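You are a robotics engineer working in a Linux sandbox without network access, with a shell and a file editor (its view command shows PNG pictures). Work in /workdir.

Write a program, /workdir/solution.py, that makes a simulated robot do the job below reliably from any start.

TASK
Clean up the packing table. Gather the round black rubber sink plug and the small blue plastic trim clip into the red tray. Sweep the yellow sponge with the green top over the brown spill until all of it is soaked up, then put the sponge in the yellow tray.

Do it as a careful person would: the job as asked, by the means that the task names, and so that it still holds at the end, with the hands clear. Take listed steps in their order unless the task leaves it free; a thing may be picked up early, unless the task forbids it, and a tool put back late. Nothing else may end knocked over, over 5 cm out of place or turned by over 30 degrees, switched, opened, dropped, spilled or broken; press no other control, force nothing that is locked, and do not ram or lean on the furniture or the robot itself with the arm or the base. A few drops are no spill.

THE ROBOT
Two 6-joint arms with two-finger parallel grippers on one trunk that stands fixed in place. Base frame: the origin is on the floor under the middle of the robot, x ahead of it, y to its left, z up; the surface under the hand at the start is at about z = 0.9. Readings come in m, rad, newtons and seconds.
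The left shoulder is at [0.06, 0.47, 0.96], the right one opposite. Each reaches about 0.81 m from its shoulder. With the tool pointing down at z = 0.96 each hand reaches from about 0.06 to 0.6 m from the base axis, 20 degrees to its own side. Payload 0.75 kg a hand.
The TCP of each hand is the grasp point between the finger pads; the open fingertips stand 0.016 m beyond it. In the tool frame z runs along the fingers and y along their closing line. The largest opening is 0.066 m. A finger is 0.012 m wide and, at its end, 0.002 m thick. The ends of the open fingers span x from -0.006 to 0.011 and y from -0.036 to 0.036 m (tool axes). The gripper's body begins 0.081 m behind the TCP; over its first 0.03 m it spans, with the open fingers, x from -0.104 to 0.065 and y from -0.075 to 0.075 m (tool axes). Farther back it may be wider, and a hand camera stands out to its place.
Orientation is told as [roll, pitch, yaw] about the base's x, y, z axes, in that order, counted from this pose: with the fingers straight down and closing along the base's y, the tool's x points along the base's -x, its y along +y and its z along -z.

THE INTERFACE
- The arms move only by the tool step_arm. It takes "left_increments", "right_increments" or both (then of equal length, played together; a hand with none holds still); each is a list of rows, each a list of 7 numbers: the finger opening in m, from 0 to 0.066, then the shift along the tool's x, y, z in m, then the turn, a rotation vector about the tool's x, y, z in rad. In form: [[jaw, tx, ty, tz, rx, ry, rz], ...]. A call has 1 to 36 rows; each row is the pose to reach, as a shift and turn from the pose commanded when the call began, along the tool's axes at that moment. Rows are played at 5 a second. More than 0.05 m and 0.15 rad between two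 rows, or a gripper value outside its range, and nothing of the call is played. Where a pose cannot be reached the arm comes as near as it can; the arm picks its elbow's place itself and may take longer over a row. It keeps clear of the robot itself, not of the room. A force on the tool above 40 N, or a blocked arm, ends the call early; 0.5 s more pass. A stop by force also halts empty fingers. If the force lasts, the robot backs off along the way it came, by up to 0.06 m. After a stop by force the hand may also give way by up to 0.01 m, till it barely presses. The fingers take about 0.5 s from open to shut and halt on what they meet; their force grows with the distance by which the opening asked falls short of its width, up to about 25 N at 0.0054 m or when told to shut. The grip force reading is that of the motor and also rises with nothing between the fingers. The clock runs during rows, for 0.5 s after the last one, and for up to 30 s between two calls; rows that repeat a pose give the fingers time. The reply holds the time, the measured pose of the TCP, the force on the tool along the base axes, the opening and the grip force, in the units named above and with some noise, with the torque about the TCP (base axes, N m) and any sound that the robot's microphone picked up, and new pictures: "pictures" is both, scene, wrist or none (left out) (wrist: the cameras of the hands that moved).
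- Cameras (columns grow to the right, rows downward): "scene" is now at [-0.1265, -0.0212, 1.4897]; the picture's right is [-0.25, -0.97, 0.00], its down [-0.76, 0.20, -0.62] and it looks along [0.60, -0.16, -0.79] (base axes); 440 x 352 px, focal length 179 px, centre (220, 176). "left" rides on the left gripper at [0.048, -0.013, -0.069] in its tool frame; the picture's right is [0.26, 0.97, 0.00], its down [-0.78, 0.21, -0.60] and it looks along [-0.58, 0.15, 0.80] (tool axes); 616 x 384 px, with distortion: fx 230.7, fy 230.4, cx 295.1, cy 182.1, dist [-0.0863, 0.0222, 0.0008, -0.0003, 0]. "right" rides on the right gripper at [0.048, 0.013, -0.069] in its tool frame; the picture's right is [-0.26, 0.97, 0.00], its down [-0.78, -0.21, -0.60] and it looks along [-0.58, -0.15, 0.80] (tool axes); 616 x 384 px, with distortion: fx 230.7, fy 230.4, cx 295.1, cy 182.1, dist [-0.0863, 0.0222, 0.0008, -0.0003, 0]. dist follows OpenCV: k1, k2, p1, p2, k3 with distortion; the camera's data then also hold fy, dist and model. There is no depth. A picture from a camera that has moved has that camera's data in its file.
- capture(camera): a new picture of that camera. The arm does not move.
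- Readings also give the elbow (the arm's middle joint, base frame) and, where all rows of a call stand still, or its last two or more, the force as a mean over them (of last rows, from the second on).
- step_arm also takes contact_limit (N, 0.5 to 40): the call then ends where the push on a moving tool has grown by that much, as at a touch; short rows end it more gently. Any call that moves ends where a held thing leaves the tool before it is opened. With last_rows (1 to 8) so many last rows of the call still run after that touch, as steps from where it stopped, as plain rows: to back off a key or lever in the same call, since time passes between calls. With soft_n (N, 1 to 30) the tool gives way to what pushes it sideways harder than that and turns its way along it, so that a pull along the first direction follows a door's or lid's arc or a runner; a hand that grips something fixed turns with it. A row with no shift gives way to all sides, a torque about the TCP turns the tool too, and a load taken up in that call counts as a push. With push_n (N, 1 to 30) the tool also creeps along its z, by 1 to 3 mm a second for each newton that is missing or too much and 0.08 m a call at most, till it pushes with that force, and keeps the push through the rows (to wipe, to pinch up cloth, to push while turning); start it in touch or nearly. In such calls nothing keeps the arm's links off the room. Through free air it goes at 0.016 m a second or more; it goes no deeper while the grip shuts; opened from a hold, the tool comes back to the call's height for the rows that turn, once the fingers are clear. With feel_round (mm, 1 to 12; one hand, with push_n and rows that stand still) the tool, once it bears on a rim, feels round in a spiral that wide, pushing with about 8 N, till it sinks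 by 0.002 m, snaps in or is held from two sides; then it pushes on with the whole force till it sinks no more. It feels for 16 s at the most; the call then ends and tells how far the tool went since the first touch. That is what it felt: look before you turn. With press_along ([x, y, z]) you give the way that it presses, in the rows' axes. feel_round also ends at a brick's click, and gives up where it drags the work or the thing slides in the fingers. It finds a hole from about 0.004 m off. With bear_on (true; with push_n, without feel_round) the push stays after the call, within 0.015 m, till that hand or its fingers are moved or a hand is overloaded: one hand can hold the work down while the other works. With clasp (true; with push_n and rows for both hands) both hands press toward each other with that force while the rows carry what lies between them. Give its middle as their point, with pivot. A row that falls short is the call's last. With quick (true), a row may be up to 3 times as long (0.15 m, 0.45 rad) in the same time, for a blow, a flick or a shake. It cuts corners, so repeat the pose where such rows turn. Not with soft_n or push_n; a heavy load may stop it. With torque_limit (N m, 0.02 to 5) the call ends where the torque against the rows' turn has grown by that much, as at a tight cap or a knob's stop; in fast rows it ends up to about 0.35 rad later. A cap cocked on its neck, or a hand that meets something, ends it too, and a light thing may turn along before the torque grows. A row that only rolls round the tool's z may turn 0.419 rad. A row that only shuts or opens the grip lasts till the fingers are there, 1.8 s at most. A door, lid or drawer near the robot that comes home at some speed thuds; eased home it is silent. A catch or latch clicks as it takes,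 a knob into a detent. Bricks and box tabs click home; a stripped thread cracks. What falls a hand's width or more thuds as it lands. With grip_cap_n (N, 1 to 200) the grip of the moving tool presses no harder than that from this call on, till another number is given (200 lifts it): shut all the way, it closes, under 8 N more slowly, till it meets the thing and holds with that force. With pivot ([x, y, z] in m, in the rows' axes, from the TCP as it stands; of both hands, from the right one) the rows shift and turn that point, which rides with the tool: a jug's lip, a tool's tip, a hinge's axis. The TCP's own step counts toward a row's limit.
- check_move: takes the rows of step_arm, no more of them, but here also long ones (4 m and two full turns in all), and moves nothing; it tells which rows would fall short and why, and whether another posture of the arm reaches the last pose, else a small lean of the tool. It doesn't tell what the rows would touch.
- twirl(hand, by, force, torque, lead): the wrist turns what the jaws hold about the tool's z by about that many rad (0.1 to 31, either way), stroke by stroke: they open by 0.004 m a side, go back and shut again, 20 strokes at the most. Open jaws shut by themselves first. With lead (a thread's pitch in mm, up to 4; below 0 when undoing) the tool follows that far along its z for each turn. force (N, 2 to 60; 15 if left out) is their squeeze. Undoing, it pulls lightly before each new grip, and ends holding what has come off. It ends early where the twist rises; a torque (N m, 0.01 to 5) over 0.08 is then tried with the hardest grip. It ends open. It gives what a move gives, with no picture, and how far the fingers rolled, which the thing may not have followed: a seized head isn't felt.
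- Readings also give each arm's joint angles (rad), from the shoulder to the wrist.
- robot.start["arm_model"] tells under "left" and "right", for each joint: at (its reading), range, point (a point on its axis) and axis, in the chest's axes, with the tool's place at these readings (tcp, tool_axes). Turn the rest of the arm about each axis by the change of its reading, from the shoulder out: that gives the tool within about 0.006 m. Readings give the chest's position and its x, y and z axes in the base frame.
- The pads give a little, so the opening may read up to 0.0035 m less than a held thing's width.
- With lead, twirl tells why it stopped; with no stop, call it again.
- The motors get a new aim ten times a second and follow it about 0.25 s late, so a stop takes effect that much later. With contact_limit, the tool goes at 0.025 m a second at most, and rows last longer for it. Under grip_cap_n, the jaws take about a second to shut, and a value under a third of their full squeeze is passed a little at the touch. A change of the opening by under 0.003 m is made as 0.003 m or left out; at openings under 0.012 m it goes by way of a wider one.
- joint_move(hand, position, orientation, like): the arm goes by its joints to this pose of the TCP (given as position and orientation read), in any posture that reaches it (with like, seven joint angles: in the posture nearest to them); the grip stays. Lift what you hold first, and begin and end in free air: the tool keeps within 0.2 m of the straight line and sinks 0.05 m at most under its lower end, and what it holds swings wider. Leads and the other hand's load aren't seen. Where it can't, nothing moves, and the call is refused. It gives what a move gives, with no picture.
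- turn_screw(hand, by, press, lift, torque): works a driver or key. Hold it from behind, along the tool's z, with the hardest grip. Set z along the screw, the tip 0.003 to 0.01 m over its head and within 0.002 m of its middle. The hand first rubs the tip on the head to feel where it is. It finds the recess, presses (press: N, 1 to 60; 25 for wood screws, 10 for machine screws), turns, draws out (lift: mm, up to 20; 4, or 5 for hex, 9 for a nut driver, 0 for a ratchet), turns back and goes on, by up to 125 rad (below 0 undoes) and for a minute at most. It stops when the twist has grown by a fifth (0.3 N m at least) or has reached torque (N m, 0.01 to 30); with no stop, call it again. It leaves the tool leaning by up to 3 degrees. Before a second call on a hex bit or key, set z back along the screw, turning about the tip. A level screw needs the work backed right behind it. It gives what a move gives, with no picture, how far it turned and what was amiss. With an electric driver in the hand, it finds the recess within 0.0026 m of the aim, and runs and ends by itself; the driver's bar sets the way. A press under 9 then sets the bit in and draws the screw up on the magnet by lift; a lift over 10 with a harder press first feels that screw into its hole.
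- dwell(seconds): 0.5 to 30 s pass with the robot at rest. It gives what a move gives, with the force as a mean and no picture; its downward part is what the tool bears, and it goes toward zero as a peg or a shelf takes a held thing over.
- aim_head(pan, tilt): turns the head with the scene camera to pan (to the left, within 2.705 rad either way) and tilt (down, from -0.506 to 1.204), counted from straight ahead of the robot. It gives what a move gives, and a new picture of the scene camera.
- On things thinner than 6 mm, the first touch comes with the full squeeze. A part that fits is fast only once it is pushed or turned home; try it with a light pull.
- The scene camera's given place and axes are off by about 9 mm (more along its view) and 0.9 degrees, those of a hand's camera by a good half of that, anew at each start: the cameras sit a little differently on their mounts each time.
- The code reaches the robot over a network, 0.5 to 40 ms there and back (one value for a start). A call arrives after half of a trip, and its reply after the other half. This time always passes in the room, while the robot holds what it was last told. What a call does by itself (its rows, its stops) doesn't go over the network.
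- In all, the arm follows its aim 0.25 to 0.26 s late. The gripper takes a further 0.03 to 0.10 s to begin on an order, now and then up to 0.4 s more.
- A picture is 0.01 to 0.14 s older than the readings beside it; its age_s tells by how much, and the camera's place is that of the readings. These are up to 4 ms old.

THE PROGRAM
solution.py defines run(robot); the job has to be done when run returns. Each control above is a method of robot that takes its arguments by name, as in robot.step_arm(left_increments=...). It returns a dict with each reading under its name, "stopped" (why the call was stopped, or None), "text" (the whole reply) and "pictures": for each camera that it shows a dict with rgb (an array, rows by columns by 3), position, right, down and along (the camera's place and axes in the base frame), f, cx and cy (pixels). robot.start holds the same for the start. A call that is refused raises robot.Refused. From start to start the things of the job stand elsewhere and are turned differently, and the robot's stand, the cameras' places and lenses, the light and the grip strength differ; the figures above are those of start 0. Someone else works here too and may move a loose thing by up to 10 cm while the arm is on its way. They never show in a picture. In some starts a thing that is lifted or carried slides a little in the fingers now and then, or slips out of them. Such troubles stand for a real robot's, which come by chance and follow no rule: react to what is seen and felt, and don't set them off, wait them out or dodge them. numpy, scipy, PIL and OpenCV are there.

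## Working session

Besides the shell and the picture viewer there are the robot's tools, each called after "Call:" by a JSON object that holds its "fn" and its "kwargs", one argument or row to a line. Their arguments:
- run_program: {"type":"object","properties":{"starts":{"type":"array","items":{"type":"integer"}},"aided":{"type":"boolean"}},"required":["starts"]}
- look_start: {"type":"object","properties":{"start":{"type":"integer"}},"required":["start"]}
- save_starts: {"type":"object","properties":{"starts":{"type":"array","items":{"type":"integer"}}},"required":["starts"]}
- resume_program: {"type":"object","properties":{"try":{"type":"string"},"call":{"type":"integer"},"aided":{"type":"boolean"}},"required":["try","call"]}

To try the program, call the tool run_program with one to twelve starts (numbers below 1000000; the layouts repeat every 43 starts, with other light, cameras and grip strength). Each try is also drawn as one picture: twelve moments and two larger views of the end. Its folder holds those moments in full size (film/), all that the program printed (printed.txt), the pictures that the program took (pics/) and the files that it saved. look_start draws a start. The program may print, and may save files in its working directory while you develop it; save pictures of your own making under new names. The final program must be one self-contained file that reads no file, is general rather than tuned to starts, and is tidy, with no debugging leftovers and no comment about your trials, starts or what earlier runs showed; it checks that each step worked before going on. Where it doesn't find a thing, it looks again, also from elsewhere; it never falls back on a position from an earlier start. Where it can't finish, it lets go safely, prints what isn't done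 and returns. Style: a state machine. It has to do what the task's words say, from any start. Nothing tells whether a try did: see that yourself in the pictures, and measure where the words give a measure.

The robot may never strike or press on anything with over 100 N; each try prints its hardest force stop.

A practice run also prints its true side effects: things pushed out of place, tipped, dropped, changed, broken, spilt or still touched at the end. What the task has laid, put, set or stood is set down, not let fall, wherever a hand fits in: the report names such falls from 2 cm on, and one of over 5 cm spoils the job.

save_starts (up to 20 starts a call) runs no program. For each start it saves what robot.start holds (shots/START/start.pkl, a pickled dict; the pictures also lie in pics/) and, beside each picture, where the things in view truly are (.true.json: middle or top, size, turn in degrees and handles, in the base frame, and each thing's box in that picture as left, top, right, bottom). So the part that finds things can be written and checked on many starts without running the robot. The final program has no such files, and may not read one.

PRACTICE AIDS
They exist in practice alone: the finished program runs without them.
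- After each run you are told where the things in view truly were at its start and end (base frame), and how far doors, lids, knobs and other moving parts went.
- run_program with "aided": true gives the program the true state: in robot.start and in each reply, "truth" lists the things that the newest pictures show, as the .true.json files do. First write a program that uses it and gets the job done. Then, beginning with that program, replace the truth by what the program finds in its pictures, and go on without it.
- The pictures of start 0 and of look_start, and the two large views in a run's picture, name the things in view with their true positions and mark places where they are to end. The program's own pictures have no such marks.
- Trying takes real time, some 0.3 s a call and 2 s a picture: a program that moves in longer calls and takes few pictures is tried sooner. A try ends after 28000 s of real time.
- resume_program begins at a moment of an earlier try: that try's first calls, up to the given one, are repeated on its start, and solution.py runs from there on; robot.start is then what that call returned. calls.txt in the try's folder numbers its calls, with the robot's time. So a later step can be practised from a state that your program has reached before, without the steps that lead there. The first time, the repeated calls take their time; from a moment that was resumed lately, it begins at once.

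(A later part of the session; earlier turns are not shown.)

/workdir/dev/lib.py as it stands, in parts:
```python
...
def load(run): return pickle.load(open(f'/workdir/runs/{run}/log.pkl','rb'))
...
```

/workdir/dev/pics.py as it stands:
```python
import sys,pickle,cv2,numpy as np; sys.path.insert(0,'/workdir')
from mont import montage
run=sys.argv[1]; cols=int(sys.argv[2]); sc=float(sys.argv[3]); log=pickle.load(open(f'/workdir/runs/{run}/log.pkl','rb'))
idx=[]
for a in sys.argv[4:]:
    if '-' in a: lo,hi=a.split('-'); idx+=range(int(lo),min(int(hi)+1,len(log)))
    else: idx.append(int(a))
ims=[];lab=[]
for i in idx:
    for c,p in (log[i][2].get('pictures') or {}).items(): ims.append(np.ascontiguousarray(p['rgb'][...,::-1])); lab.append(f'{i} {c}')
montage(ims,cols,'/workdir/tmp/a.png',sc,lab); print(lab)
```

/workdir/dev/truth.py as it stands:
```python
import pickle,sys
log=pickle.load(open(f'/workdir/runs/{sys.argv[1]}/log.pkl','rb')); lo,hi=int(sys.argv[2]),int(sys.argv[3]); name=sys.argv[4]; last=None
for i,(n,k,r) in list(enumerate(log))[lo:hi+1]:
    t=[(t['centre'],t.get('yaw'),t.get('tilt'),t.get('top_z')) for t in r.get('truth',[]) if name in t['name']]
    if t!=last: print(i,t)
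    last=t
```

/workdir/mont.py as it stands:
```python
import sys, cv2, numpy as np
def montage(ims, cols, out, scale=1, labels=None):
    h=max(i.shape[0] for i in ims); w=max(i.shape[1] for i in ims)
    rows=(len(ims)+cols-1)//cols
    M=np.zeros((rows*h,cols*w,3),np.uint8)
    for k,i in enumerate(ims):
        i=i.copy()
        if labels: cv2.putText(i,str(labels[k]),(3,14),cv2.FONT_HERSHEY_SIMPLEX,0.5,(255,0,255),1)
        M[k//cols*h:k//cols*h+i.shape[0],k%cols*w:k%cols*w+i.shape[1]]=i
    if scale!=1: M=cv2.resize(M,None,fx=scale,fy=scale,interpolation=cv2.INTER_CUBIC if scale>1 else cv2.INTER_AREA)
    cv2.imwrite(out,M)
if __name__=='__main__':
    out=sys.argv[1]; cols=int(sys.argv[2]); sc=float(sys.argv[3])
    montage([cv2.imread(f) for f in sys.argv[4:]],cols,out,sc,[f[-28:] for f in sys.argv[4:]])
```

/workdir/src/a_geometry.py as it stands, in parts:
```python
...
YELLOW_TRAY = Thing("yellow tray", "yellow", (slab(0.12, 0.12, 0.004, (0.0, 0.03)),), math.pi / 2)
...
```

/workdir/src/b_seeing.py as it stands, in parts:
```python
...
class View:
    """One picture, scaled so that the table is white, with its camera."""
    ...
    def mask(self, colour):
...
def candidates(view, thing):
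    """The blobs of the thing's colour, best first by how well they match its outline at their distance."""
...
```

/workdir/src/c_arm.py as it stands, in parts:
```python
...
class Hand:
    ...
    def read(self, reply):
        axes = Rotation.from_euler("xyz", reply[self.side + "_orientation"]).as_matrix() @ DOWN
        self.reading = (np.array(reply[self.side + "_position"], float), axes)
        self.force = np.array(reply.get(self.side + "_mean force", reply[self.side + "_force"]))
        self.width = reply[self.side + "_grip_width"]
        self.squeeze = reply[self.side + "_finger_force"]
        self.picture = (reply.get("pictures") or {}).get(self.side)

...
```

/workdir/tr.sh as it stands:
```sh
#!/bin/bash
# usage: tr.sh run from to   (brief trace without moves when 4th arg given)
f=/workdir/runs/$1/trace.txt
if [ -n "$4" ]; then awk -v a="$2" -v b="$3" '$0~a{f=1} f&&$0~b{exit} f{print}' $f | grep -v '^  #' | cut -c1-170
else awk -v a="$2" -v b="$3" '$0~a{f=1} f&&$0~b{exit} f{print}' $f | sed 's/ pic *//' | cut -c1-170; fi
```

```bash
cd /workdir && cat dev/proxy.py; ./tr.sh 015_start6 'STATE MAP_SPILL' 'STATE FIND_SPONGE' | head -70
```

```text
import pickle as _pk
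np.set_printoptions(precision=4,suppress=True,linewidth=220)
_trace=[]
def dbg(*a): _trace.append(' '.join(str(x) for x in a))
class Proxy:
    def __init__(s,robot): s._r=robot; s.start=robot.start; s.Refused=robot.Refused; s.log=[('start',{},dict(robot.start))]
    def __getattr__(s,n):
        f=getattr(s._r,n)
        def g(**k):
            r=f(**k); s.log.append((n,k,dict(r)))
            side='left' if 'left_increments' in k else 'right' if 'right_increments' in k else None
            if side:
                ex={a:b for a,b in k.items() if 'incr' not in a}
                short=[r[a] for a in r if 'out of reach' in a or 'sound' in a or 'hear' in a]
                dbg(f"  #{len(s.log)-1} {side[0]} t={r['t']:.1f} n={len(k[side+'_increments'])} p={r[side+'_position']} o={r[side+'_orientation']} F={r.get(side+'_mean force',r[side+'_force'])} w={r[side+'_grip_width']} ff={r[side+'_finger_force']} {'pic' if ex.pop('pictures',0) else ''} {ex or ''} {r['stopped'] or ''} {short or ''}")
            else: dbg(f"  #{len(s.log)-1} {n} {k}")
            return r
        return g
    def dump(s):
        _pk.dump(s.log,open('log.pkl','wb')); open('trace.txt','w').write('\n'.join(_trace)+'\n')
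_main=run
def run(robot):
    p=Proxy(robot)
    try: _main(p)
    finally: p.dump()
STATE MAP_SPILL
  #60 l t=110.9 n=17 p=[0.2218, 0.4714, 1.1159] o=[-0.018, 0.002, -0.501] F=[9.47, 0.03, 6.66] w=0.0659 ff=0.0
  #61 aim_head {'pan': 0.0, 'tilt': 0.8}
  #62 l t=116.8 n=21 p=[0.346, 0.025, 1.0621] o=[-0.003, -0.206, -0.993] F=[-12.22, 18.93, -10.49] w=0.0659 ff=0.2
    spill left [ 0.3729 -0.013 ] [0.074 0.098] 1190
  #63 l t=120.0 n=13 p=[0.3327, 0.267, 1.0902] o=[-0.012, 0.012, -1.0] F=[10.91, -9.04, 4.37] w=0.0659 ff=0.0
    fit yellow tray [ 0.6089 -0.0823 -0.0681] err [ 0.5 -0.8] 0.0011 match 0.95 misfit 0.26 shown 0.79 belied 0.20
    see yellow tray [ 0.6089 -0.0823 -0.0681] twist [ 0.6 -1.1  0. ] rise 0.0051
  #64 r t=124.4 n=19 p=[0.5227, -0.1241, 1.0695] o=[0.009, -0.438, 0.635] F=[-17.5, -13.39, -8.88] w=0.0659 ff=0.1
    calibrate right 0 [-0.0273  0.004   0.0232] 0.0258
    fit yellow tray [ 0.6013 -0.0793 -0.0134] err [ 0.1 -1.5] 0.0068 match 0.41 misfit 0.12 shown 0.31 belied 0.47
  #65 l t=127.7 n=13 p=[0.2208, 0.4705, 1.1152] o=[-0.03, 0.007, -0.501] F=[9.86, -0.95, 7.25] w=0.0659 ff=0.2
  #66 r t=132.0 n=19 p=[0.2199, -0.4735, 1.1382] o=[0.019, -0.012, 0.496] F=[9.58, 0.54, 8.84] w=0.0659 ff=0.0
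    calibrate right 0 [-0.0274  0.004   0.0232] 0.0256
  #67 aim_head {'pan': 0.0, 'tilt': 0.8}
  #68 r t=137.4 n=19 p=[0.5244, -0.1256, 1.0714] o=[0.007, -0.443, 0.635] F=[-19.76, -15.17, -11.31] w=0.0659 ff=0.2
    calibrate right 0 [-0.0273  0.0042  0.0235] 0.0256
    fit yellow tray [ 0.6023 -0.0799  1.5627] err [-0.1 -1.7] 0.0069 match 0.33 misfit 0.13 shown 0.28 belied 0.59
  #69 r t=141.1 n=15 p=[0.3035, -0.2486, 1.0959] o=[-0.003, 0.009, 0.0] F=[12.49, 10.38, 6.28] w=0.0659 ff=0.0
    calibrate right 1 [-0.003   0.0039 -0.0033] 0.0009
  #70 r t=143.5 n=9 p=[0.4287, -0.2224, 1.1018] o=[0.009, 0.0, -0.002] F=[-17.56, -10.99, -12.56] w=0.0659 ff=0.1
    calibrate right 2 [-0.0028  0.0035 -0.0033] 0.001
  #71 r t=146.7 n=13 p=[0.6121, -0.3256, 1.0664] o=[0.012, -0.429, 0.248] F=[-24.03, -5.95, -9.28] w=0.0659 ff=0.1
    calibrate right 3 [-0.0024  0.0036 -0.0031] 0.0008
    fit yellow tray [ 0.8565 -0.3358 -0.004 ] err [  2.4 -23.3] -0.0054 match 0.43 misfit 0.79 shown 0.79 belied 0.21
  #72 r t=151.2 n=19 p=[0.2992, -0.0825, 1.1032] o=[0.005, -0.004, -0.003] F=[-12.22, -20.28, -13.94] w=0.0659 ff=0.2
    calibrate right 4 [-0.0027  0.0038 -0.0032] 0.0009
  #73 r t=154.4 n=13 p=[0.5066, -0.1121, 1.0701] o=[0.007, -0.417, 0.668] F=[-20.2, -15.61, -10.74] w=0.0659 ff=0.0
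    fit yellow tray [ 0.6074 -0.0758  1.5695] err [-0.2 -3.2] 0.0005 match 0.84 misfit 0.55 shown 0.44 belied 0.56
  #74 r t=158.5 n=17 p=[0.2234, -0.2154, 1.0977] o=[0.0, 0.002, 0.001] F=[8.74, 12.28, 6.29] w=0.0659 ff=0.0
  #75 r t=161.8 n=14 p=[0.4178, -0.062, 1.1046] o=[0.285, -0.243, -0.002] F=[-8.14, -8.13, -3.14] w=0.0659 ff=0.0
  #76 r t=165.4 n=15 p=[0.5182, -0.1223, 1.0704] o=[0.009, -0.444, 0.641] F=[7.6, 6.3, 8.41] w=0.0659 ff=0.1
    fit yellow tray [ 0.6016 -0.0755 -0.0102] err [ 0.1 -1.7] 0.003 match 0.83 misfit 0.23 shown 0.43 belied 0.57
SETBACK the yellow tray is nowhere to be seen
STATE MAP_SPILL
  #77 r t=169.8 n=19 p=[0.2221, -0.4717, 1.1377] o=[0.019, -0.012, 0.498] F=[9.96, 0.91, 8.6] w=0.0659 ff=0.0
  #78 aim_head {'pan': 0.0, 'tilt': 0.8}
  #79 l t=175.7 n=21 p=[0.3455, 0.0252, 1.0601] o=[-0.019, -0.202, -0.991] F=[-11.82, 19.08, -10.37] w=0.0659 ff=0.2
    spill left [ 0.3753 -0.0121] [0.074 0.098] 1203
  #80 l t=178.9 n=13 p=[0.3322, 0.2652, 1.0914] o=[-0.033, 0.008, -1.0] F=[11.98, -9.76, 5.18] w=0.0659 ff=0.0
    fit yellow tray [ 0.6091 -0.0818 -0.0714] err [ 0.1 -0.1] 0.0005 match 0.95 misfit 0.24 shown 0.79 belied 0.20
    see yellow tray [ 0.6091 -0.0818 -0.0714] twist [ 0.8 -1.2  0. ] rise 0.0055
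  #81 r t=183.3 n=19 p=[0.524, -0.1246, 1.0685] o=[0.009, -0.438, 0.633] F=[-19.43, -15.31, -11.06] w=0.0659 ff=0.0
    fit yellow tray [ 0.6008 -0.0763 -0.0094] err [-0.1 -1.6] 0.003 match 0.83 misfit 0.14 shown 0.48 belied 0.52
  #82 l t=186.6 n=13 p=[0.2218, 0.4721, 1.115] o=[-0.033, 0.005, -0.499] F=[9.17, -0.8, 6.95] w=0.0659 ff=0.0
  #83 r t=190.9 n=19 p=[0.2235, -0.4729, 1.1406] o=[0.023, -0.007, 0.497] F=[9.89, 0.8, 8.42] w=0.0659 ff=0.0
  #84 aim_head {'pan': 0.0, 'tilt': 0.8}
  #85 r t=196.3 n=19 p=[0.5255, -0.1245, 1.0701] o=[0.009, -0.441, 0.635] F=[-19.67, -14.99, -10.74] w=0.0659 ff=0.1
    fit yellow tray [ 0.6009 -0.0767 -0.0082] err [-0.2 -1.6] 0.0034 match 0.82 misfit 0.14 shown 0.40 belied 0.60
  #86 r t=199.9 n=15 p=[0.3038, -0.2474, 1.097] o=[-0.002, 0.009, 0.0] F=[12.08, 10.8, 6.2] w=0.0659 ff=0.1
  #87 r t=202.3 n=9 p=[0.4276, -0.2222, 1.1021] o=[0.009, 0.0, -0.005] F=[-17.66, -11.17, -12.04] w=0.0659 ff=0.0
  #88 r t=205.5 n=13 p=[0.6129, -0.3253, 1.0675] o=[0.014, -0.43, 0.246] F=[-23.9, -5.75, -9.4] w=0.0659 ff=0.0
    fit yellow tray [ 0.6815 -0.3236  1.5962] err [ 0.6 -1.3] 0.0047 match 0.34 misfit 0.32 shown 0.17 belied 0.80
  #89 r t=209.9 n=19 p=[0.3003, -0.0817, 1.1043] o=[0.003, -0.005, 0.0] F=[-11.03, -18.91, -12.8] w=0.0659 ff=0.1
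  #90 r t=213.1 n=13 p=[0.5061, -0.1137, 1.073] o=[0.005, -0.415, 0.668] F=[-19.65, -15.38, -10.28] w=0.0659 ff=0.0
    fit yellow tray [ 0.6022 -0.0748 -0.0083] err [ 0.1 -1.9] 0.0027 match 0.84 misfit 0.27 shown 0.45 belied 0.55
  #91 r t=217.2 n=17 p=[0.2225, -0.217, 1.0985] o=[-0.002, 0.001, -0.002] F=[8.27, 11.67, 5.39] w=0.0659 ff=0.1
  #92 r t=220.5 n=14 p=[0.4178, -0.0611, 1.1037] o=[0.283, -0.244, -0.003] F=[-12.71, -13.92, -8.32] w=0.0659 ff=0.0
  #93 r t=224.1 n=15 p=[0.5184, -0.1229, 1.0735] o=[0.009, -0.447, 0.642] F=[5.71, 5.02, 8.38] w=0.0659 ff=0.0
    fit yellow tray [ 0.6013 -0.0754 -0.011 ] err [ 0.2 -1.7] 0.0031 match 0.83 misfit 0.20 shown 0.43 belied 0.57
SETBACK the yellow tray is nowhere to be seen
STATE MAP_SPILL
  #94 r t=228.6 n=19 p=[0.2224, -0.4698, 1.1379] o=[0.019, -0.007, 0.495] F=[10.24, 0.83, 8.74] w=0.0659 ff=0.2
  #95 aim_head {'pan': 0.0, 'tilt': 0.8}
  #96 l t=234.4 n=21 p=[0.3447, 0.0244, 1.06] o=[-0.021, -0.204, -0.995] F=[-12.4, 18.96, -9.92] w=0.0659 ff=0.0
    spill left [ 0.3757 -0.0115] [0.076 0.096] 1205
  #97 l t=237.6 n=13 p=[0.3319, 0.2654, 1.0907] o=[-0.034, 0.007, -1.002] F=[12.44, -9.84, 5.34] w=0.0659 ff=0.1
    fit yellow tray [ 0.6094 -0.0823 -0.0691] err [0.  0.1] 0.0004 match 0.96 misfit 0.26 shown 0.79 belied 0.20
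    see yellow tray [ 0.6094 -0.0823 -0.0691] twist [ 0.8 -1.1  0. ] rise 0.0059
  #98 r t=242.0 n=19 p=[0.524, -0.1269, 1.0709] o=[0.012, -0.44, 0.632] F=[-20.1, -14.78, -11.11] w=0.0659 ff=0.0
```

```bash
cd /workdir && python3 dev/pics.py 015_start6 2 1.0 63 64 66 73 && python3 - <<'E'
exec(open('/workdir/dev/lib.py').read())
log=load('015_start6')
ims=[]
for i in (64,73):
    p=log[i][2]['pictures']['right']; v=View(p)
    im=np.ascontiguousarray(p['rgb'][...,::-1]); m=v.mask('yellow'); im2=im.copy(); im2[m]=(255,0,255); ims+= [im2]
    print(p['rgb'].reshape(-1,3).max(0), (p['rgb'].min(2)>250).mean(), (p['rgb'].max(2)>250).mean())
montage(ims,2,'/workdir/tmp/b.png',1.0,['64','73'])
E
```

```text
['63 left', '64 right', '66 right', '73 right']
[255 255 255] 0.28550290854978355 0.39234983766233766
[255 255 255] 0.3442277123917749 0.475488704004329
```

View /workdir/tmp/a.png

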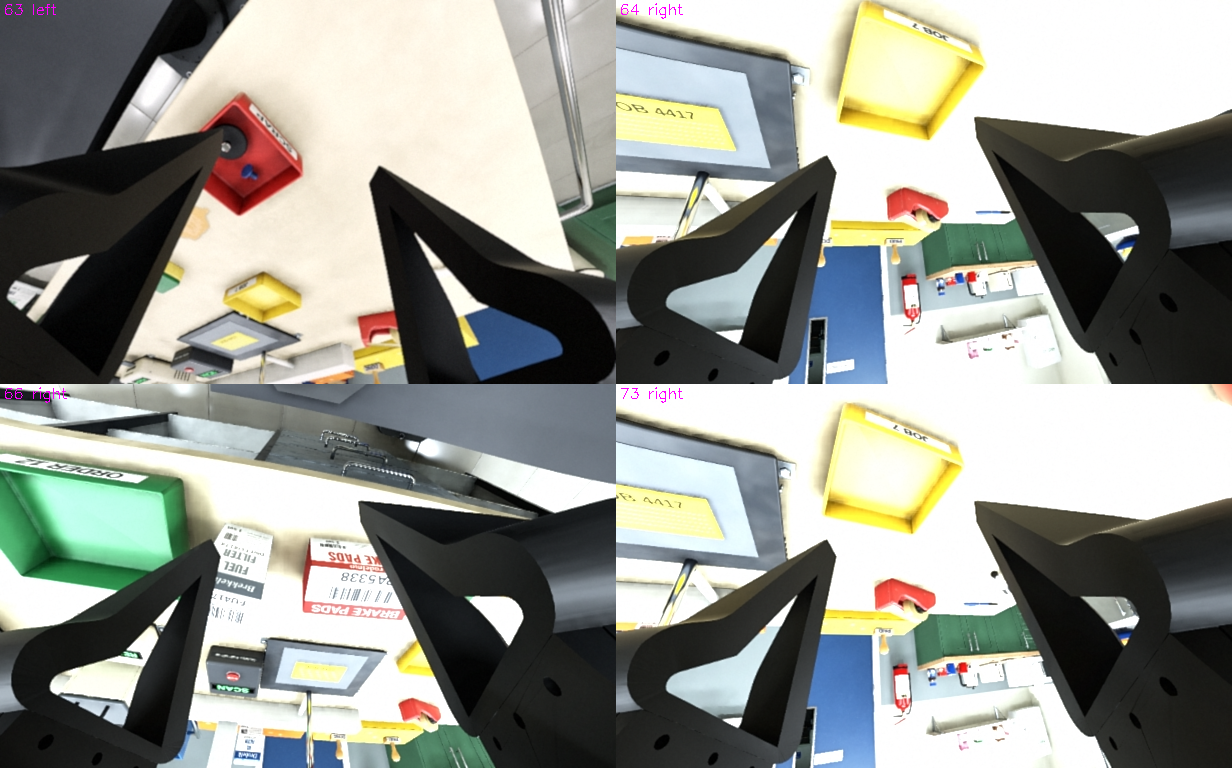

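View /workdir/tmp/b.png

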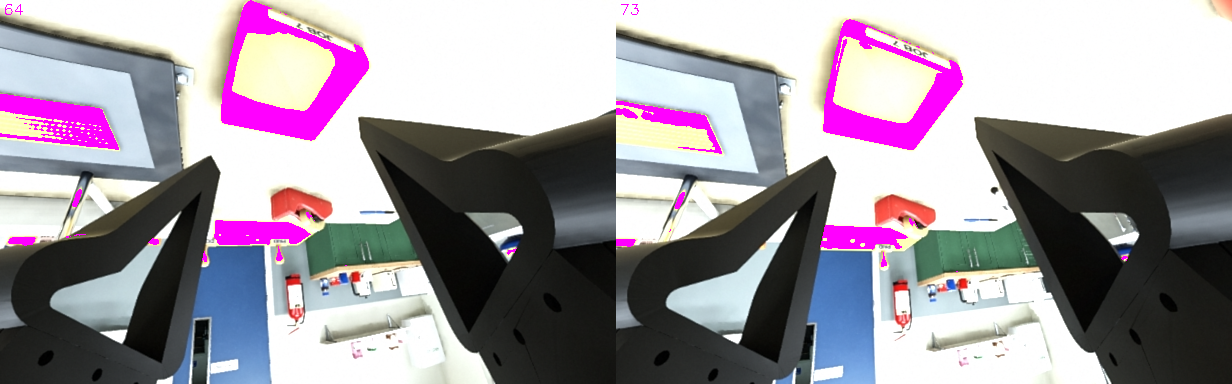

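```bash
cd /workdir && python3 - <<'E'
exec(open('/workdir/dev/lib.py').read())
for s in S:
    log=load(f'010_start{s}')
    out={}
    for n,k,r in log:
        for c,p in (r.get('pictures') or {}).items():
            out.setdefault(c,[]).append((p['rgb'].min(2)>250).mean())
    print(s,{c:(round(float(np.median(v)),2),round(float(np.max(v)),2)) for c,v in out.items()})
log=load('010_start6')
print([(i,list((r.get('pictures') or {}))) for i,(n,k,r) in enumerate(log)])
E
./tr.sh 015_start8 'STATE MAP_SPILL' 'STATE WITHDRAW' | head -50
```

```text
0 {'scene': (0.01, 0.01), 'right': (0.01, 0.04), 'left': (0.17, 0.28)}
1 {'scene': (0.05, 0.05), 'right': (0.01, 0.05), 'left': (0.0, 0.05)}
2 {'scene': (0.01, 0.01), 'right': (0.0, 0.0), 'left': (0.0, 0.01)}
4 {'scene': (0.0, 0.0), 'right': (0.02, 0.1), 'left': (0.0, 0.01)}
5 {'scene': (0.01, 0.01), 'right': (0.02, 0.09), 'left': (0.0, 0.01)}
6 {'scene': (0.08, 0.09), 'right': (0.35, 0.42), 'left': (0.0, 0.0)}
7 {'scene': (0.01, 0.01), 'right': (0.0, 0.04), 'left': (0.01, 0.04)}
8 {'scene': (0.04, 0.04), 'right': (0.02, 0.05), 'left': (0.0, 0.01)}
9 {'scene': (0.0, 0.0), 'right': (0.01, 0.06), 'left': (0.01, 0.13)}
10 {'scene': (0.01, 0.01), 'right': (0.0, 0.02), 'left': (0.0, 0.0)}
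11 {'scene': (0.01, 0.01), 'right': (0.1, 0.22), 'left': (0.0, 0.01)}
12 {'scene': (0.0, 0.0), 'right': (0.0, 0.01), 'left': (0.0, 0.01)}
[(0, ['scene', 'right', 'left']), (1, ['left']), (2, ['right']), (3, ['scene']), (4, ['left']), (5, ['left']), (6, ['left']), (7, ['left']), (8, ['left']), (9, []), (10, ['left']), (11, ['left']), (12, []), (13, ['left']), (14, ['right']), (15, ['right']), (16, ['right']), (17, ['right'])]
STATE MAP_SPILL
  #65 l t=116.7 n=19 p=[0.2207, 0.4698, 1.1186] o=[0.063, 0.016, -0.501] F=[8.61, -2.06, 7.6] w=0.066 ff=0.1
  #66 aim_head {'pan': 0.0, 'tilt': 0.8}
  #67 l t=123.0 n=23 p=[0.3816, -0.0038, 1.0498] o=[0.063, -0.382, -1.0] F=[-11.91, 20.09, -9.86] w=0.066 ff=0.1
    spill left [ 0.4277 -0.0766] [0.07  0.084] 1160
  #68 l t=126.2 n=13 p=[0.3323, 0.2677, 1.0936] o=[0.044, 0.061, -1.002] F=[11.73, -10.07, 6.1] w=0.066 ff=0.0
    fit yellow tray [ 0.5965 -0.1154  0.1209] err [1.5 0.2] -0.0007 match 0.89 misfit 0.16 shown 0.92 belied 0.07
    see yellow tray [ 0.5965 -0.1154  0.1209] twist [-3.   0.8 -0.1] rise 0.0009
  #69 r t=130.6 n=19 p=[0.5354, -0.1541, 1.072] o=[0.014, -0.421, 0.58] F=[-17.08, -12.17, -9.3] w=0.066 ff=0.1
    calibrate right 1 [-0.0005 -0.0101  0.005 ] 0.0005
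  #70 l t=133.8 n=13 p=[0.2216, 0.4701, 1.1186] o=[0.044, 0.009, -0.501] F=[9.14, -1.63, 7.36] w=0.066 ff=0.0
  #71 r t=138.1 n=19 p=[0.2211, -0.4702, 1.1369] o=[0.019, -0.012, 0.501] F=[8.18, 1.29, 6.14] w=0.066 ff=0.0
    calibrate right 2 [-0.0007 -0.01    0.0053] 0.0005
  #72 aim_head {'pan': 0.0, 'tilt': 0.8}
  #73 r t=143.5 n=19 p=[0.5348, -0.1536, 1.072] o=[0.009, -0.419, 0.586] F=[-16.75, -12.0, -9.05] w=0.066 ff=0.0
    calibrate right 3 [-0.0008 -0.0102  0.0055] 0.0004
  #74 r t=147.1 n=15 p=[0.3049, -0.2478, 1.0947] o=[-0.002, 0.009, 0.0] F=[10.65, 8.44, 4.45] w=0.066 ff=0.1
    calibrate right 4 [-0.0013 -0.0102  0.006 ] 0.0005
  #75 r t=150.7 n=15 p=[0.5354, -0.1569, 1.0724] o=[0.01, -0.416, 0.572] F=[-17.21, -9.91, -7.41] w=0.066 ff=0.1
    fit yellow tray [ 0.6025 -0.0949  1.7014] err [ 1.8 -0.1] 0.0066 match 0.75 misfit 0.22 shown 0.74 belied 0.04
    see yellow tray [ 0.6025 -0.0949  1.7014] twist [ 1.8 -0.1 -0. ] rise 0.0066
  #76 r t=152.7 n=7 p=[0.5536, -0.1297, 0.988] o=[-0.016, -0.426, 0.609] F=[2.3, 0.6, 5.81] w=0.066 ff=0.0
    fit yellow tray [ 0.6031 -0.0967  0.1451] err [-0.2 -0.8] -0.0037 match 0.72 misfit 0.25 shown 0.68 belied 0.19
    see yellow tray [ 0.6031 -0.0967  0.1451] twist [ 1.6 -0.9  0. ] rise 0.0029
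  #77 r t=155.8 n=12 p=[0.4043, -0.0867, 1.0457] o=[-0.005, -0.096, 0.839] F=[1.28, 0.46, -7.29] w=0.066 ff=0.1
    spill right [ 0.4282 -0.0591] [0.066 0.08 ] 1011
    fit red tray [0.4937 0.082  0.891 ] err [0.3 0.3] 0.0027 match 0.91 misfit 0.19 shown 0.72 belied 0.13
    see red tray [0.4937 0.082  0.891 ] twist [ 1.9 -0.6  0. ] rise 0.0056
STATE FIND_SPONGE
  #78 r t=158.6 n=11 p=[0.4117, -0.2559, 1.0711] o=[-0.014, 0.042, 0.544] F=[14.65, 10.24, 4.62] w=0.066 ff=0.0
    fit sponge [ 0.4231 -0.2472  3.4742] err [ 0.1 -1.4] -0.0016 match 0.97 misfit 0.17 shown 0.99 belied 0.00
    see sponge [ 0.4231 -0.2472  3.4742] twist [ 2. -2.  0.] rise 0.0039
    carton [ 0.4292 -0.4191  1.5708] [ 0.4365 -0.4005  1.6108] 0.21
    choose: slack 0.0300 room -0.0049 cost 0.0014
STATE FREE_SPONGE
    choose: slack 0.0300 room -0.0017 cost 0.0014
    choose: slack 0.0300 room 0.0030 cost 0.0024
    choose: slack 0.0300 room 0.0266 cost 0.0006
    choose: slack 0.0300 room 0.0625 cost 0.0008
    choose: slack 0.0300 room -0.0003 cost 0.0005
    choose: slack 0.0300 room 0.0085 cost -0.0012
  #79 r t=164.2 n=23 p=[0.4298, -0.2667, 1.0134] o=[-0.04, -0.405, -1.218] F=[-1.2, -0.3, 3.6] w=0.066 ff=0.0
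    fit sponge [ 0.4199 -0.2541  3.4658] err [-1.8  1.4] -0.0005 match 0.48 misfit 0.23 shown 0.30 belied 0.00
SETBACK the sponge is not where it was
STATE FIND_SPONGE
  #80 r t=169.4 n=23 p=[0.4217, -0.2477, 1.0835] o=[-0.005, 0.042, 0.55] F=[-13.93, -8.32, -8.74] w=0.066 ff=0.0
    fit sponge [ 0.4237 -0.2472  3.4751] err [-0.1 -0.3] -0.0001 match 0.90 misfit 0.11 shown 0.88 belied 0.00
    see sponge [ 0.4237 -0.2472  3.4751] twist [ 1.8 -2.3  0. ] rise 0.0038
    carton [ 0.4365 -0.4005  1.6108] [ 0.4362 -0.4002  1.6114] 0.19
    choose: slack 0.0300 room -0.0044 cost 0.0024
```

```bash
cd /workdir && grep -n 'STATE\|SETBACK' runs/015_start7/trace.txt | head -60
```

```text
1:STATE SURVEY
8:STATE FIND_PART
19:STATE PICK_PART
39:STATE SET_DOWN_PART
62:STATE FIND_PART
71:STATE PICK_PART
90:STATE SET_DOWN_PART
92:SETBACK the trim clip slipped out of the fingers
96:STATE FIND_PART
108:SETBACK the trim clip is nowhere to be seen
109:STATE FIND_PART
121:SETBACK the trim clip is nowhere to be seen
122:STATE FIND_PART
134:SETBACK the trim clip is nowhere to be seen
135:STATE FIND_PART
147:SETBACK the trim clip is nowhere to be seen
148:STATE FIND_PART
160:SETBACK the trim clip is nowhere to be seen
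161:STATE FIND_PART
173:SETBACK the trim clip is nowhere to be seen
174:STATE FIND_PART
186:SETBACK the trim clip is nowhere to be seen
187:STATE FIND_PART
188:STATE MAP_SPILL
210:STATE FIND_SPONGE
216:STATE PICK_SPONGE
241:SETBACK the fingers have no good hold of the sponge
244:STATE FIND_SPONGE
250:STATE PICK_SPONGE
270:SETBACK the fingers pushed the sponge away
272:STATE FIND_SPONGE
278:STATE PICK_SPONGE
298:SETBACK the fingers pushed the sponge away
300:STATE FIND_SPONGE
306:STATE PICK_SPONGE
331:SETBACK the fingers have no good hold of the sponge
334:STATE FIND_SPONGE
340:STATE PICK_SPONGE
366:STATE WIPE
386:STATE CHECK_SPILL
392:STATE STOW_SPONGE
410:STATE CHECK_SPONGE
414:STATE WITHDRAW
```

```bash
cd /workdir && sed -n 62,108p runs/015_start7/trace.txt | cut -c1-190; python3 dev/truth.py 015_start7 30 70 clip; ls runs/015_start7 runs/015_start7/film; cat runs/015_start7/printed.txt | tail -5
```

```text
STATE FIND_PART
  #32 l t=52.0 n=4 p=[0.4501, 0.0828, 1.0651] o=[-0.042, -0.289, -0.773] F=[-3.3, 2.15, -6.01] w=0.066 ff=0.1 pic   
    fit red tray [0.4857 0.0459 1.6125] err [ 0.1 -0. ] 0.0002 match 0.94 misfit 0.25 shown 0.89 belied 0.01
    see red tray [0.4857 0.0459 1.6125] twist [ 3.1 -0.1 -0. ] rise 0.0021
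    in tray trim clip []
  #33 l t=55.3 n=13 p=[0.3043, 0.1178, 1.0899] o=[-0.04, 0.012, -0.002] F=[11.78, -15.0, 6.05] w=0.066 ff=0.1 pic   
  #34 l t=58.0 n=11 p=[0.3738, 0.2022, 1.0359] o=[-0.047, -0.014, -0.702] F=[12.79, -11.05, 4.87] w=0.066 ff=0.0 pic   
    fit trim clip [0.3802 0.1984 0.5396] err [-0.2  0.3] 0.0007 match 0.96 misfit 0.19 shown 0.92 belied 0.07
    see trim clip [0.3802 0.1984 0.5396] twist [ 2.9  0.1 -0. ] rise 0.0029
STATE PICK_PART
    choose: slack 0.0300 room 0.0384 cost 0.0012
  #35 l t=61.9 n=15 p=[0.3797, 0.1992, 0.9993] o=[-0.056, 0.026, 0.539] F=[3.2, -1.1, 6.4] w=0.066 ff=0.0 pic   
    fit trim clip [0.3787 0.201  0.5578] err [-0.3  0.4] -0.0011 match 0.96 misfit 0.23 shown 0.96 belied 0.04
    see trim clip [0.3787 0.201  0.5578] twist [ 2.6  0.5 -0. ] rise 0.0017
    choose: slack 0.0300 room 0.0389 cost 0.0013
  #36 l t=63.6 n=4 p=[0.3789, 0.2012, 0.9614] o=[-0.054, 0.021, 0.557] F=[1.7, -0.8, 6.2] w=0.066 ff=0.0 pic   
    fit trim clip [0.3776 0.2004 0.5535] err [-0.3  0.6] -0.0005 match 0.96 misfit 0.28 shown 0.97 belied 0.02
    see trim clip [0.3776 0.2004 0.5535] twist [ 2.3  1.1 -0. ] rise 0.0012
  #37 l t=64.8 n=1 p=[0.3785, 0.2016, 0.9587] o=[-0.056, 0.021, 0.558] F=[2.42, -2.22, 5.51] w=0.0422 ff=0.1 pic   
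  #38 l t=65.9 n=3 p=[0.3791, 0.2007, 0.9513] o=[-0.051, 0.005, 0.559] F=[1.6, -0.39, 5.93] w=0.0422 ff=0.0 pic   
  #39 l t=67.0 n=3 p=[0.3776, 0.1994, 0.9401] o=[-0.038, 0.003, 0.557] F=[2.15, -0.67, 5.58] w=0.0422 ff=0.0 pic   
  #40 l t=68.2 n=3 p=[0.377, 0.1999, 0.9296] o=[-0.044, 0.002, 0.557] F=[1.58, -1.53, 5.85] w=0.0422 ff=0.1 pic   
  #41 l t=69.3 n=3 p=[0.3772, 0.1997, 0.9199] o=[-0.044, 0.005, 0.557] F=[1.21, -1.73, 5.79] w=0.0422 ff=0.0 pic   
  #42 l t=70.4 n=3 p=[0.3774, 0.1999, 0.9167] o=[-0.045, 0.005, 0.557] F=[0.32, -0.48, 6.75] w=0.0422 ff=0.6 pic   
  #43 l t=71.5 n=3 p=[0.3778, 0.1996, 0.9167] o=[-0.047, 0.005, 0.557] F=[1.37, -1.31, 16.11] w=0.0428 ff=1.8 pic   
  #44 l t=72.5 n=2 p=[0.3775, 0.1997, 0.9167] o=[-0.045, 0.005, 0.558] F=[-5.5, 3.8, 6.2] w=0.0425 ff=1.2 pic   
    lowered, off [-0.0001 -0.0007  0.0019 -0.0005 -0.0003 -0.0006]
  #45 l t=73.8 n=3 p=[0.3768, 0.2007, 0.9167] o=[-0.042, 0.009, 0.56] F=[-2.85, 2.69, 8.67] w=0.0201 ff=25.1 pic   
STATE SET_DOWN_PART
  #46 l t=76.9 n=20 p=[0.4105, 0.144, 0.9836] o=[-0.039, -0.129, -0.098] F=[6.5, -5.4, 3.7] w=0.0 ff=20.1 pic  stopped in row 11 (left hand): the held thing left the tool; the commanded pose
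SETBACK the trim clip slipped out of the fingers
  #47 l t=78.3 n=3 p=[0.4104, 0.1441, 0.9835] o=[-0.039, -0.129, -0.098] F=[5.49, -6.07, 3.74] w=0.0061 ff=0.1 pic   
  #48 l t=79.2 n=2 p=[0.4095, 0.1448, 0.9935] o=[-0.032, -0.122, -0.098] F=[-6.2, 4.7, -6.8] w=0.0061 ff=0.1 pic   
  #49 l t=80.5 n=2 p=[0.4104, 0.145, 0.9953] o=[-0.033, -0.122, -0.098] F=[-4.62, 4.36, -5.36] w=0.066 ff=0.1 pic   
STATE FIND_PART
  #50 l t=83.4 n=12 p=[0.4475, 0.0838, 1.081] o=[-0.016, -0.326, -0.773] F=[-16.3, 15.35, -10.74] w=0.066 ff=0.1 pic   
    fit red tray [0.485  0.0457 1.6112] err [ 0.8 -1.1] 0.0009 match 0.94 misfit 0.25 shown 0.88 belied 0.01
    see red tray [0.485  0.0457 1.6112] twist [ 3.1  0.  -0. ] rise 0.0022
    in tray trim clip []
  #51 l t=85.9 n=9 p=[0.3793, 0.1991, 1.0359] o=[-0.044, -0.023, -0.698] F=[12.62, -11.36, 3.08] w=0.066 ff=0.0 pic   
  #52 l t=88.7 n=11 p=[0.2997, 0.1224, 1.1021] o=[-0.058, -0.007, 0.004] F=[-8.94, 13.57, -9.93] w=0.066 ff=0.1 pic   
  #53 l t=91.0 n=9 p=[0.2713, 0.2889, 1.0979] o=[-0.052, 0.0, 0.005] F=[8.5, -8.06, 4.81] w=0.066 ff=0.0 pic   
  #54 l t=93.4 n=9 p=[0.4362, 0.3019, 1.1008] o=[-0.059, -0.006, 0.007] F=[-13.39, 5.23, -9.24] w=0.066 ff=0.1 pic   
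  #55 l t=96.1 n=11 p=[0.4296, 0.1012, 1.1009] o=[-0.222, -0.164, 0.01] F=[-6.45, 6.14, -2.63] w=0.066 ff=0.0 pic   
  #56 l t=98.9 n=11 p=[0.2212, 0.0974, 1.0919] o=[-0.038, -0.003, 0.0] F=[7.01, -13.39, 4.7] w=0.066 ff=0.0 pic   
  #57 l t=101.5 n=10 p=[0.3182, -0.0287, 1.1019] o=[-0.403, -0.188, 0.014] F=[-4.98, 7.93, -2.27] w=0.066 ff=0.0 pic   
SETBACK the trim clip is nowhere to be seen
30 [([0.378, 0.203, 0.909], 28.0, 0, None)]
45 [([0.378, 0.204, 0.91], 26.0, 2, None)]
46 [([0.182, 0.024, 0.048], -50.0, 119, None)]
47 [([0.183, 0.024, 0.051], -55.0, 111, None)]
runs/015_start7:
calls.txt
film
film.png
log.pkl
pics
printed.txt
solution.py
trace.txt

runs/015_start7/film:
00_0s.png
01_21s.png
02_44s.png
03_69s.png
04_96s.png
05_123s.png
06_147s.png
07_189s.png
08_235s.png
09_291s.png
10_361s.png
11_422s.png
PICK_SPONGE: the fingers have no good hold of the sponge
PICK_SPONGE: the fingers pushed the sponge away
PICK_SPONGE: the fingers pushed the sponge away
PICK_SPONGE: the fingers have no good hold of the sponge
Not done: putting away the trim clip
```

```bash
cd /workdir && python3 dev/pics.py 015_start8 2 1.0 69 73 78 79
```

```text
['69 right', '73 right', '78 right', '79 right']
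```

View /workdir/tmp/a.png

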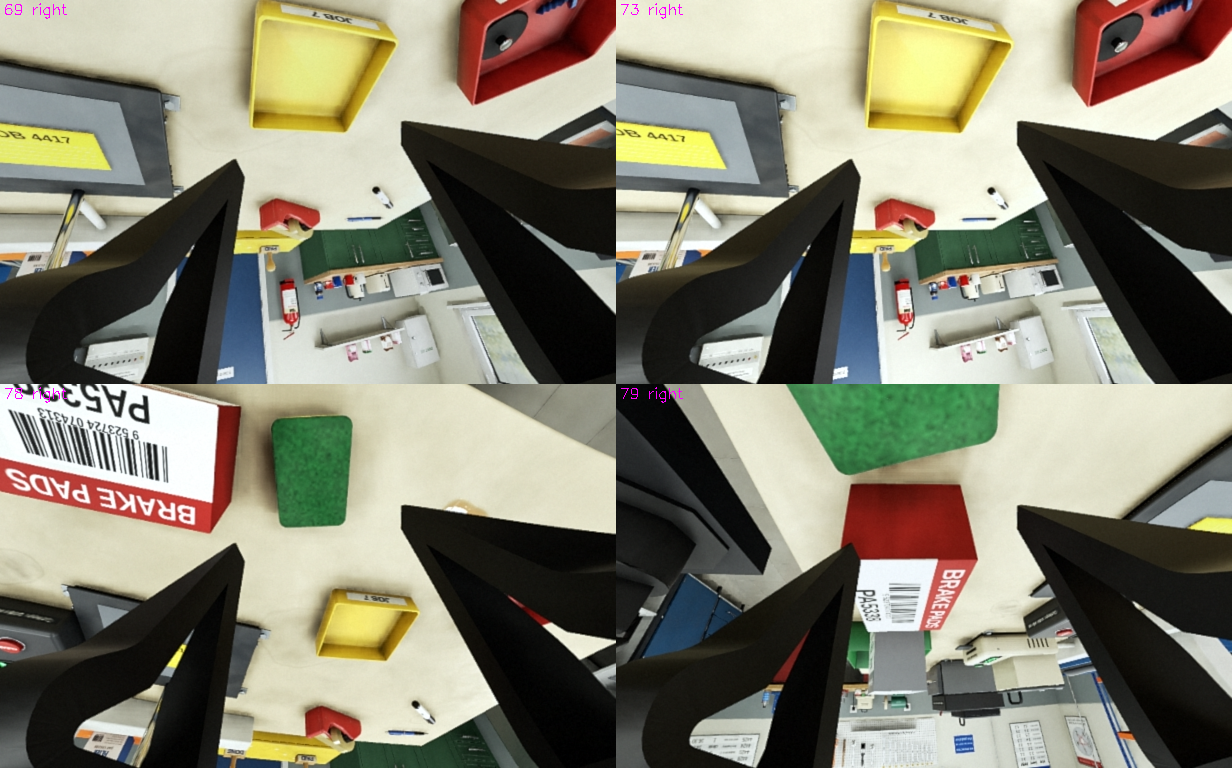

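```bash
cd /workdir && for r in 015_start9 014_start0 012_start0 012_start3 013_start3 011_start3 014_start1 014_start2 014_start4 015_start1 015_start5 015_start6 015_start8; do echo == $r; grep -B4 'slipped' runs/$r/trace.txt | cut -c1-200; done; grep -h "held thing" runs/01*/trace.txt | wc -l
```

```text
== 015_start9
    fit red tray [0.5117 0.044  0.583 ] err [ 0.  -0.4] -0.0001 match 0.42 misfit 0.08 shown 0.52 belied 0.02
    see red tray [0.5117 0.044  0.583 ] twist [-0.5  0.8 -0. ] rise 0.0030
    choose: slack 0.0298 room 0.0010 cost -0.0102
  #17 l t=35.8 n=12 p=[0.493, 0.0721, 0.9843] o=[0.014, -0.396, -0.552] F=[-3.1, 2.2, -2.6] w=0.0 ff=20.5 pic  stopped in row 5 (left hand): the held thing left the tool; the commanded pose is now the
SETBACK the sink plug slipped out of the fingers
== 014_start0
    choose: slack 0.0300 room 0.0068 cost -0.0154
  #42 l t=75.6 n=9 p=[0.3269, 0.0422, 0.9744] o=[0.009, 0.035, -1.623] F=[1.7, -3.3, 7.0] w=0.0194 ff=25.2 pic   
  #43 l t=76.5 n=2 p=[0.3278, 0.0432, 0.9641] o=[0.0, 0.028, -1.63] F=[1.9, -6.3, 6.0] w=0.0194 ff=25.2 pic   
  #44 l t=78.0 n=3 p=[0.3271, 0.0434, 0.9518] o=[-0.002, 0.023, -1.63] F=[4.16, -8.1, 4.84] w=0.0 ff=13.3 pic  stopped in row 3 (left hand): the held thing left the tool; the commanded pose is now the
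SETBACK the trim clip slipped out of the fingers
== 012_start0
== 012_start3
== 013_start3
== 011_start3
== 014_start1
== 014_start2
== 014_start4
== 015_start1
== 015_start5
== 015_start6
== 015_start8
14
```

```bash
cd /workdir && python3 dev/truth.py 015_start9 12 22 plug; python3 dev/truth.py 014_start0 38 50 clip; grep -H "held thing" runs/01*/trace.txt | cut -c1-200; python3 - <<'E'
exec(open('/workdir/dev/lib.py').read())
log=load('015_start7'); print(log[46][2]['text']); print(log[45][2]['text'])
E
```

```text
12 [([0.615, 0.261, 0.91], -48.0, 0, None)]
15 [([0.616, 0.264, 0.911], -48.0, 1, None)]
16 [([0.471, 0.09, 0.957], -69.0, 8, None)]
17 [([0.486, 0.071, 0.927], -63.0, 59, None)]
38 [([0.487, 0.243, 0.909], -3.0, 0, None)]
40 [([0.488, 0.242, 0.91], -1.0, 4, None)]
41 [([0.3, 0.052, 0.966], -57.0, 4, None)]
42 [([0.326, 0.042, 0.967], -90.0, 4, None)]
43 [([0.327, 0.042, 0.957], -91.0, 4, None)]
44 [([0.277, 0.026, 0.909], -100.0, 111, None)]
runs/011_start3/trace.txt:  #89 r t=156.8 n=3 p=[0.3184, -0.1891, 0.9267] o=[-0.016, -0.061, 1.422] F=[-8.7, -10.69, -0.95] w=0.0451 ff=5.6 pic  stopped in row 2 (right hand): the held thing left the 
runs/012_start0/trace.txt:  #228 r t=356.3 n=3 p=[0.4477, -0.3382, 0.9238] o=[0.019, -0.508, 2.895] F=[-16.38, -3.62, -1.04] w=0.0469 ff=5.9 pic  stopped in row 3 (right hand): the held thing left the
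runs/012_start0/trace.txt:  #234 r t=371.9 n=22 p=[0.3746, -0.1594, 0.9179] o=[0.028, -0.426, 1.021] F=[3.9, 3.3, 3.4] w=0.0452 ff=6.2 pic  stopped in row 7 (right hand): the held thing left the tool;
runs/012_start3/trace.txt:  #87 r t=153.8 n=3 p=[0.3167, -0.1908, 0.919] o=[-0.019, -0.459, 1.436] F=[10.71, 6.67, -0.76] w=0.0458 ff=6.2 pic  stopped in row 2 (right hand): the held thing left the to
runs/014_start0/trace.txt:  #44 l t=78.0 n=3 p=[0.3271, 0.0434, 0.9518] o=[-0.002, 0.023, -1.63] F=[4.16, -8.1, 4.84] w=0.0 ff=13.3 pic  stopped in row 3 (left hand): the held thing left the tool; the
runs/014_start0/trace.txt:  #87 r t=154.1 n=3 p=[0.3968, -0.2689, 0.9285] o=[-0.004, -0.416, 0.021] F=[9.18, 5.68, -0.42] w=0.0469 ff=4.8 pic  stopped in row 3 (right hand): the held thing left the to
runs/014_start1/trace.txt:  #141 r t=228.2 n=3 p=[0.342, -0.2576, 0.927] o=[-0.053, -0.445, 0.176] F=[7.69, 8.64, -0.9] w=0.0457 ff=5.9 pic  stopped in row 1 (right hand): the held thing left the tool
runs/014_start4/trace.txt:  #104 r t=194.0 n=10 p=[0.433, -0.1461, 0.9244] o=[0.061, -0.349, 0.775] F=[-1.3, 0.3, 0.5] w=0.047 ff=5.9 pic  stopped in row 6 (right hand): the held thing left the tool; 
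runs/015_start6/trace.txt:  #210 r t=595.9 n=3 p=[0.3856, -0.1629, 0.9281] o=[0.003, -0.417, -0.075] F=[9.06, 10.99, -1.17] w=0.0469 ff=5.1 pic  stopped in row 3 (right hand): the held thing left the 
runs/015_start7/trace.txt:  #46 l t=76.9 n=20 p=[0.4105, 0.144, 0.9836] o=[-0.039, -0.129, -0.098] F=[6.5, -5.4, 3.7] w=0.0 ff=20.1 pic  stopped in row 11 (left hand): the held thing left the tool; th
runs/015_start7/trace.txt:  #127 r t=273.1 n=3 p=[0.35, -0.2574, 0.9303] o=[-0.04, -0.386, 0.251] F=[6.39, 6.36, -2.95] w=0.0452 ff=5.1 pic  stopped in row 2 (right hand): the held thing left the tool
runs/015_start7/trace.txt:  #171 r t=327.2 n=3 p=[0.3901, -0.2447, 0.9295] o=[-0.054, -0.372, 0.365] F=[9.62, 7.13, -2.5] w=0.0456 ff=3.8 pic  stopped in row 2 (right hand): the held thing left the to
runs/015_start7/trace.txt:  #189 r t=348.5 n=3 p=[0.4116, -0.2354, 0.9296] o=[-0.057, -0.36, 0.559] F=[11.89, 8.37, -0.83] w=0.0449 ff=5.5 pic  stopped in row 2 (right hand): the held thing left the t
runs/015_start9/trace.txt:  #17 l t=35.8 n=12 p=[0.493, 0.0721, 0.9843] o=[0.014, -0.396, -0.552] F=[-3.1, 2.2, -2.6] w=0.0 ff=20.5 pic  stopped in row 5 (left hand): the held thing left the tool; the
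t: 76.9
left_position: [0.4105, 0.144, 0.9836]
left_orientation: [-0.039, -0.129, -0.098]
left_force: [6.5, -5.4, 3.7]
left_torque: [0.26, 0.13, 0.0]
left_grip_width: 0.0
left_finger_force: 20.1
left_joint angles: [0.77, 0.34, 0.0, 1.368, -0.052, 1.307, 0.679]
left_elbow: [0.172, 0.3612, 1.223]
right_position: [0.22, -0.4715, 1.1392]
right_orientation: [0.012, -0.009, 0.501]
right_force: [1.6, 1.0, 2.1]
right_torque: [-0.02, 0.18, -0.02]
right_grip_width: 0.066
right_finger_force: 0.1
right_joint angles: [-0.028, -0.611, 0.0, 1.847, 0.016, 1.906, -0.524]
right_elbow: [-0.063, -0.467, 1.2399]
left joints allow a turn about the tool's z of: [3.665, -2.269]
chest position: [-0.0001, 0.0001, 0.9601]
chest axes: [[1.0, 0.0, 0.0], [0.0, 1.0, 0.0], [0.0, 0.0, 1.0]]
head pan, tilt: [0.002, 0.801]
heard: thud, thud
stopped in row 11 (left hand): the held thing left the tool; the commanded pose is now the measured one
t: 73.8
left_position: [0.3768, 0.2007, 0.9167]
left_orientation: [-0.042, 0.009, 0.56]
left_force: [-3.4, 2.9, 10.4]
left_mean force: [-2.85, 2.69, 8.67]
left_torque: [0.26, 0.2, 0.02]
left_grip_width: 0.0201
left_finger_force: 25.1
left_joint angles: [0.693, 0.255, 0.0, 1.724, 0.024, 1.126, 1.243]
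left_elbow: [0.1621, 0.3848, 1.2349]
right_position: [0.22, -0.4714, 1.139]
right_orientation: [0.012, -0.009, 0.499]
right_force: [1.8, 0.1, 0.8]
right_mean force: [1.25, -0.03, 0.36]
right_torque: [-0.01, 0.03, 0.02]
right_grip_width: 0.066
right_finger_force: 0.0
right_joint angles: [-0.028, -0.611, 0.0, 1.847, 0.016, 1.906, -0.524]
right_elbow: [-0.063, -0.467, 1.2399]
left joints allow a turn about the tool's z of: [4.189, -1.745]
chest position: [-0.0003, 0.0001, 0.9601]
chest axes: [[1.0, 0.0, 0.0002], [0.0, 1.0, 0.0], [-0.0002, 0.0, 1.0]]
head pan, tilt: [0.002, 0.801]
```

```bash
cd /workdir && python3 - <<'E'
exec(open('/workdir/dev/lib.py').read())
log=load('015_start8')
ims=[]
for i in (69,73,75,78):
    p=log[i][2]['pictures']['right']; v=View(p)
    im=np.ascontiguousarray(p['rgb'][...,::-1]); m=v.mask('yellow'); im2=im.copy(); im2[m]=(255,0,255); ims+= [im2]
    print([(b.place,round(b.match,2)) for b in candidates(v,YELLOW_TRAY)])
    print(v.image[60,320],v.image[60,240],v.image[60,200],v.image[20,420], v.image[20,200])
montage(ims,2,'/workdir/tmp/b.png',1.0,['69','73','75','78'])
E
```

```text
[(array([ 0.5785, -0.0998,  0.1745]), 0.84), (array([ 0.7536, -0.3731,  0.8727]), 0.34)]
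[1.0378 1.0602 0.6919] [0.7389 0.699  0.592 ] [0.9928 0.9876 0.9681] [0.9981 0.9924 0.9862] [1.017  1.0167 1.0033]
[(array([ 0.5787, -0.0999,  0.1745]), 0.84), (array([ 0.7537, -0.3729,  0.8727]), 0.34)]
[1.0402 1.0448 0.6942] [0.7313 0.6872 0.5882] [0.9815 0.9721 0.9576] [0.9881 0.9819 0.9752] [1.0127 1.0085 0.999 ]
[(array([ 0.5788, -0.0999,  0.1745]), 0.84), (array([ 0.7533, -0.3777,  0.8727]), 0.37)]
[1.0322 1.053  0.6929] [0.8468 0.8234 0.7441] [0.9959 0.9906 0.9757] [0.9924 0.9903 0.9804] [1.0059 1.0073 0.9978]
[(array([ 0.5889, -0.103 ,  0.1745]), 0.92), (array([ 0.7659, -0.3716,  1.2217]), 0.06)]
[0.2229 0.5143 0.3143] [0.6022 0.5551 0.4757] [1.0914 1.1126 1.2443] [0.9745 0.9818 0.978 ] [1.0979 1.1183 1.2497]
```

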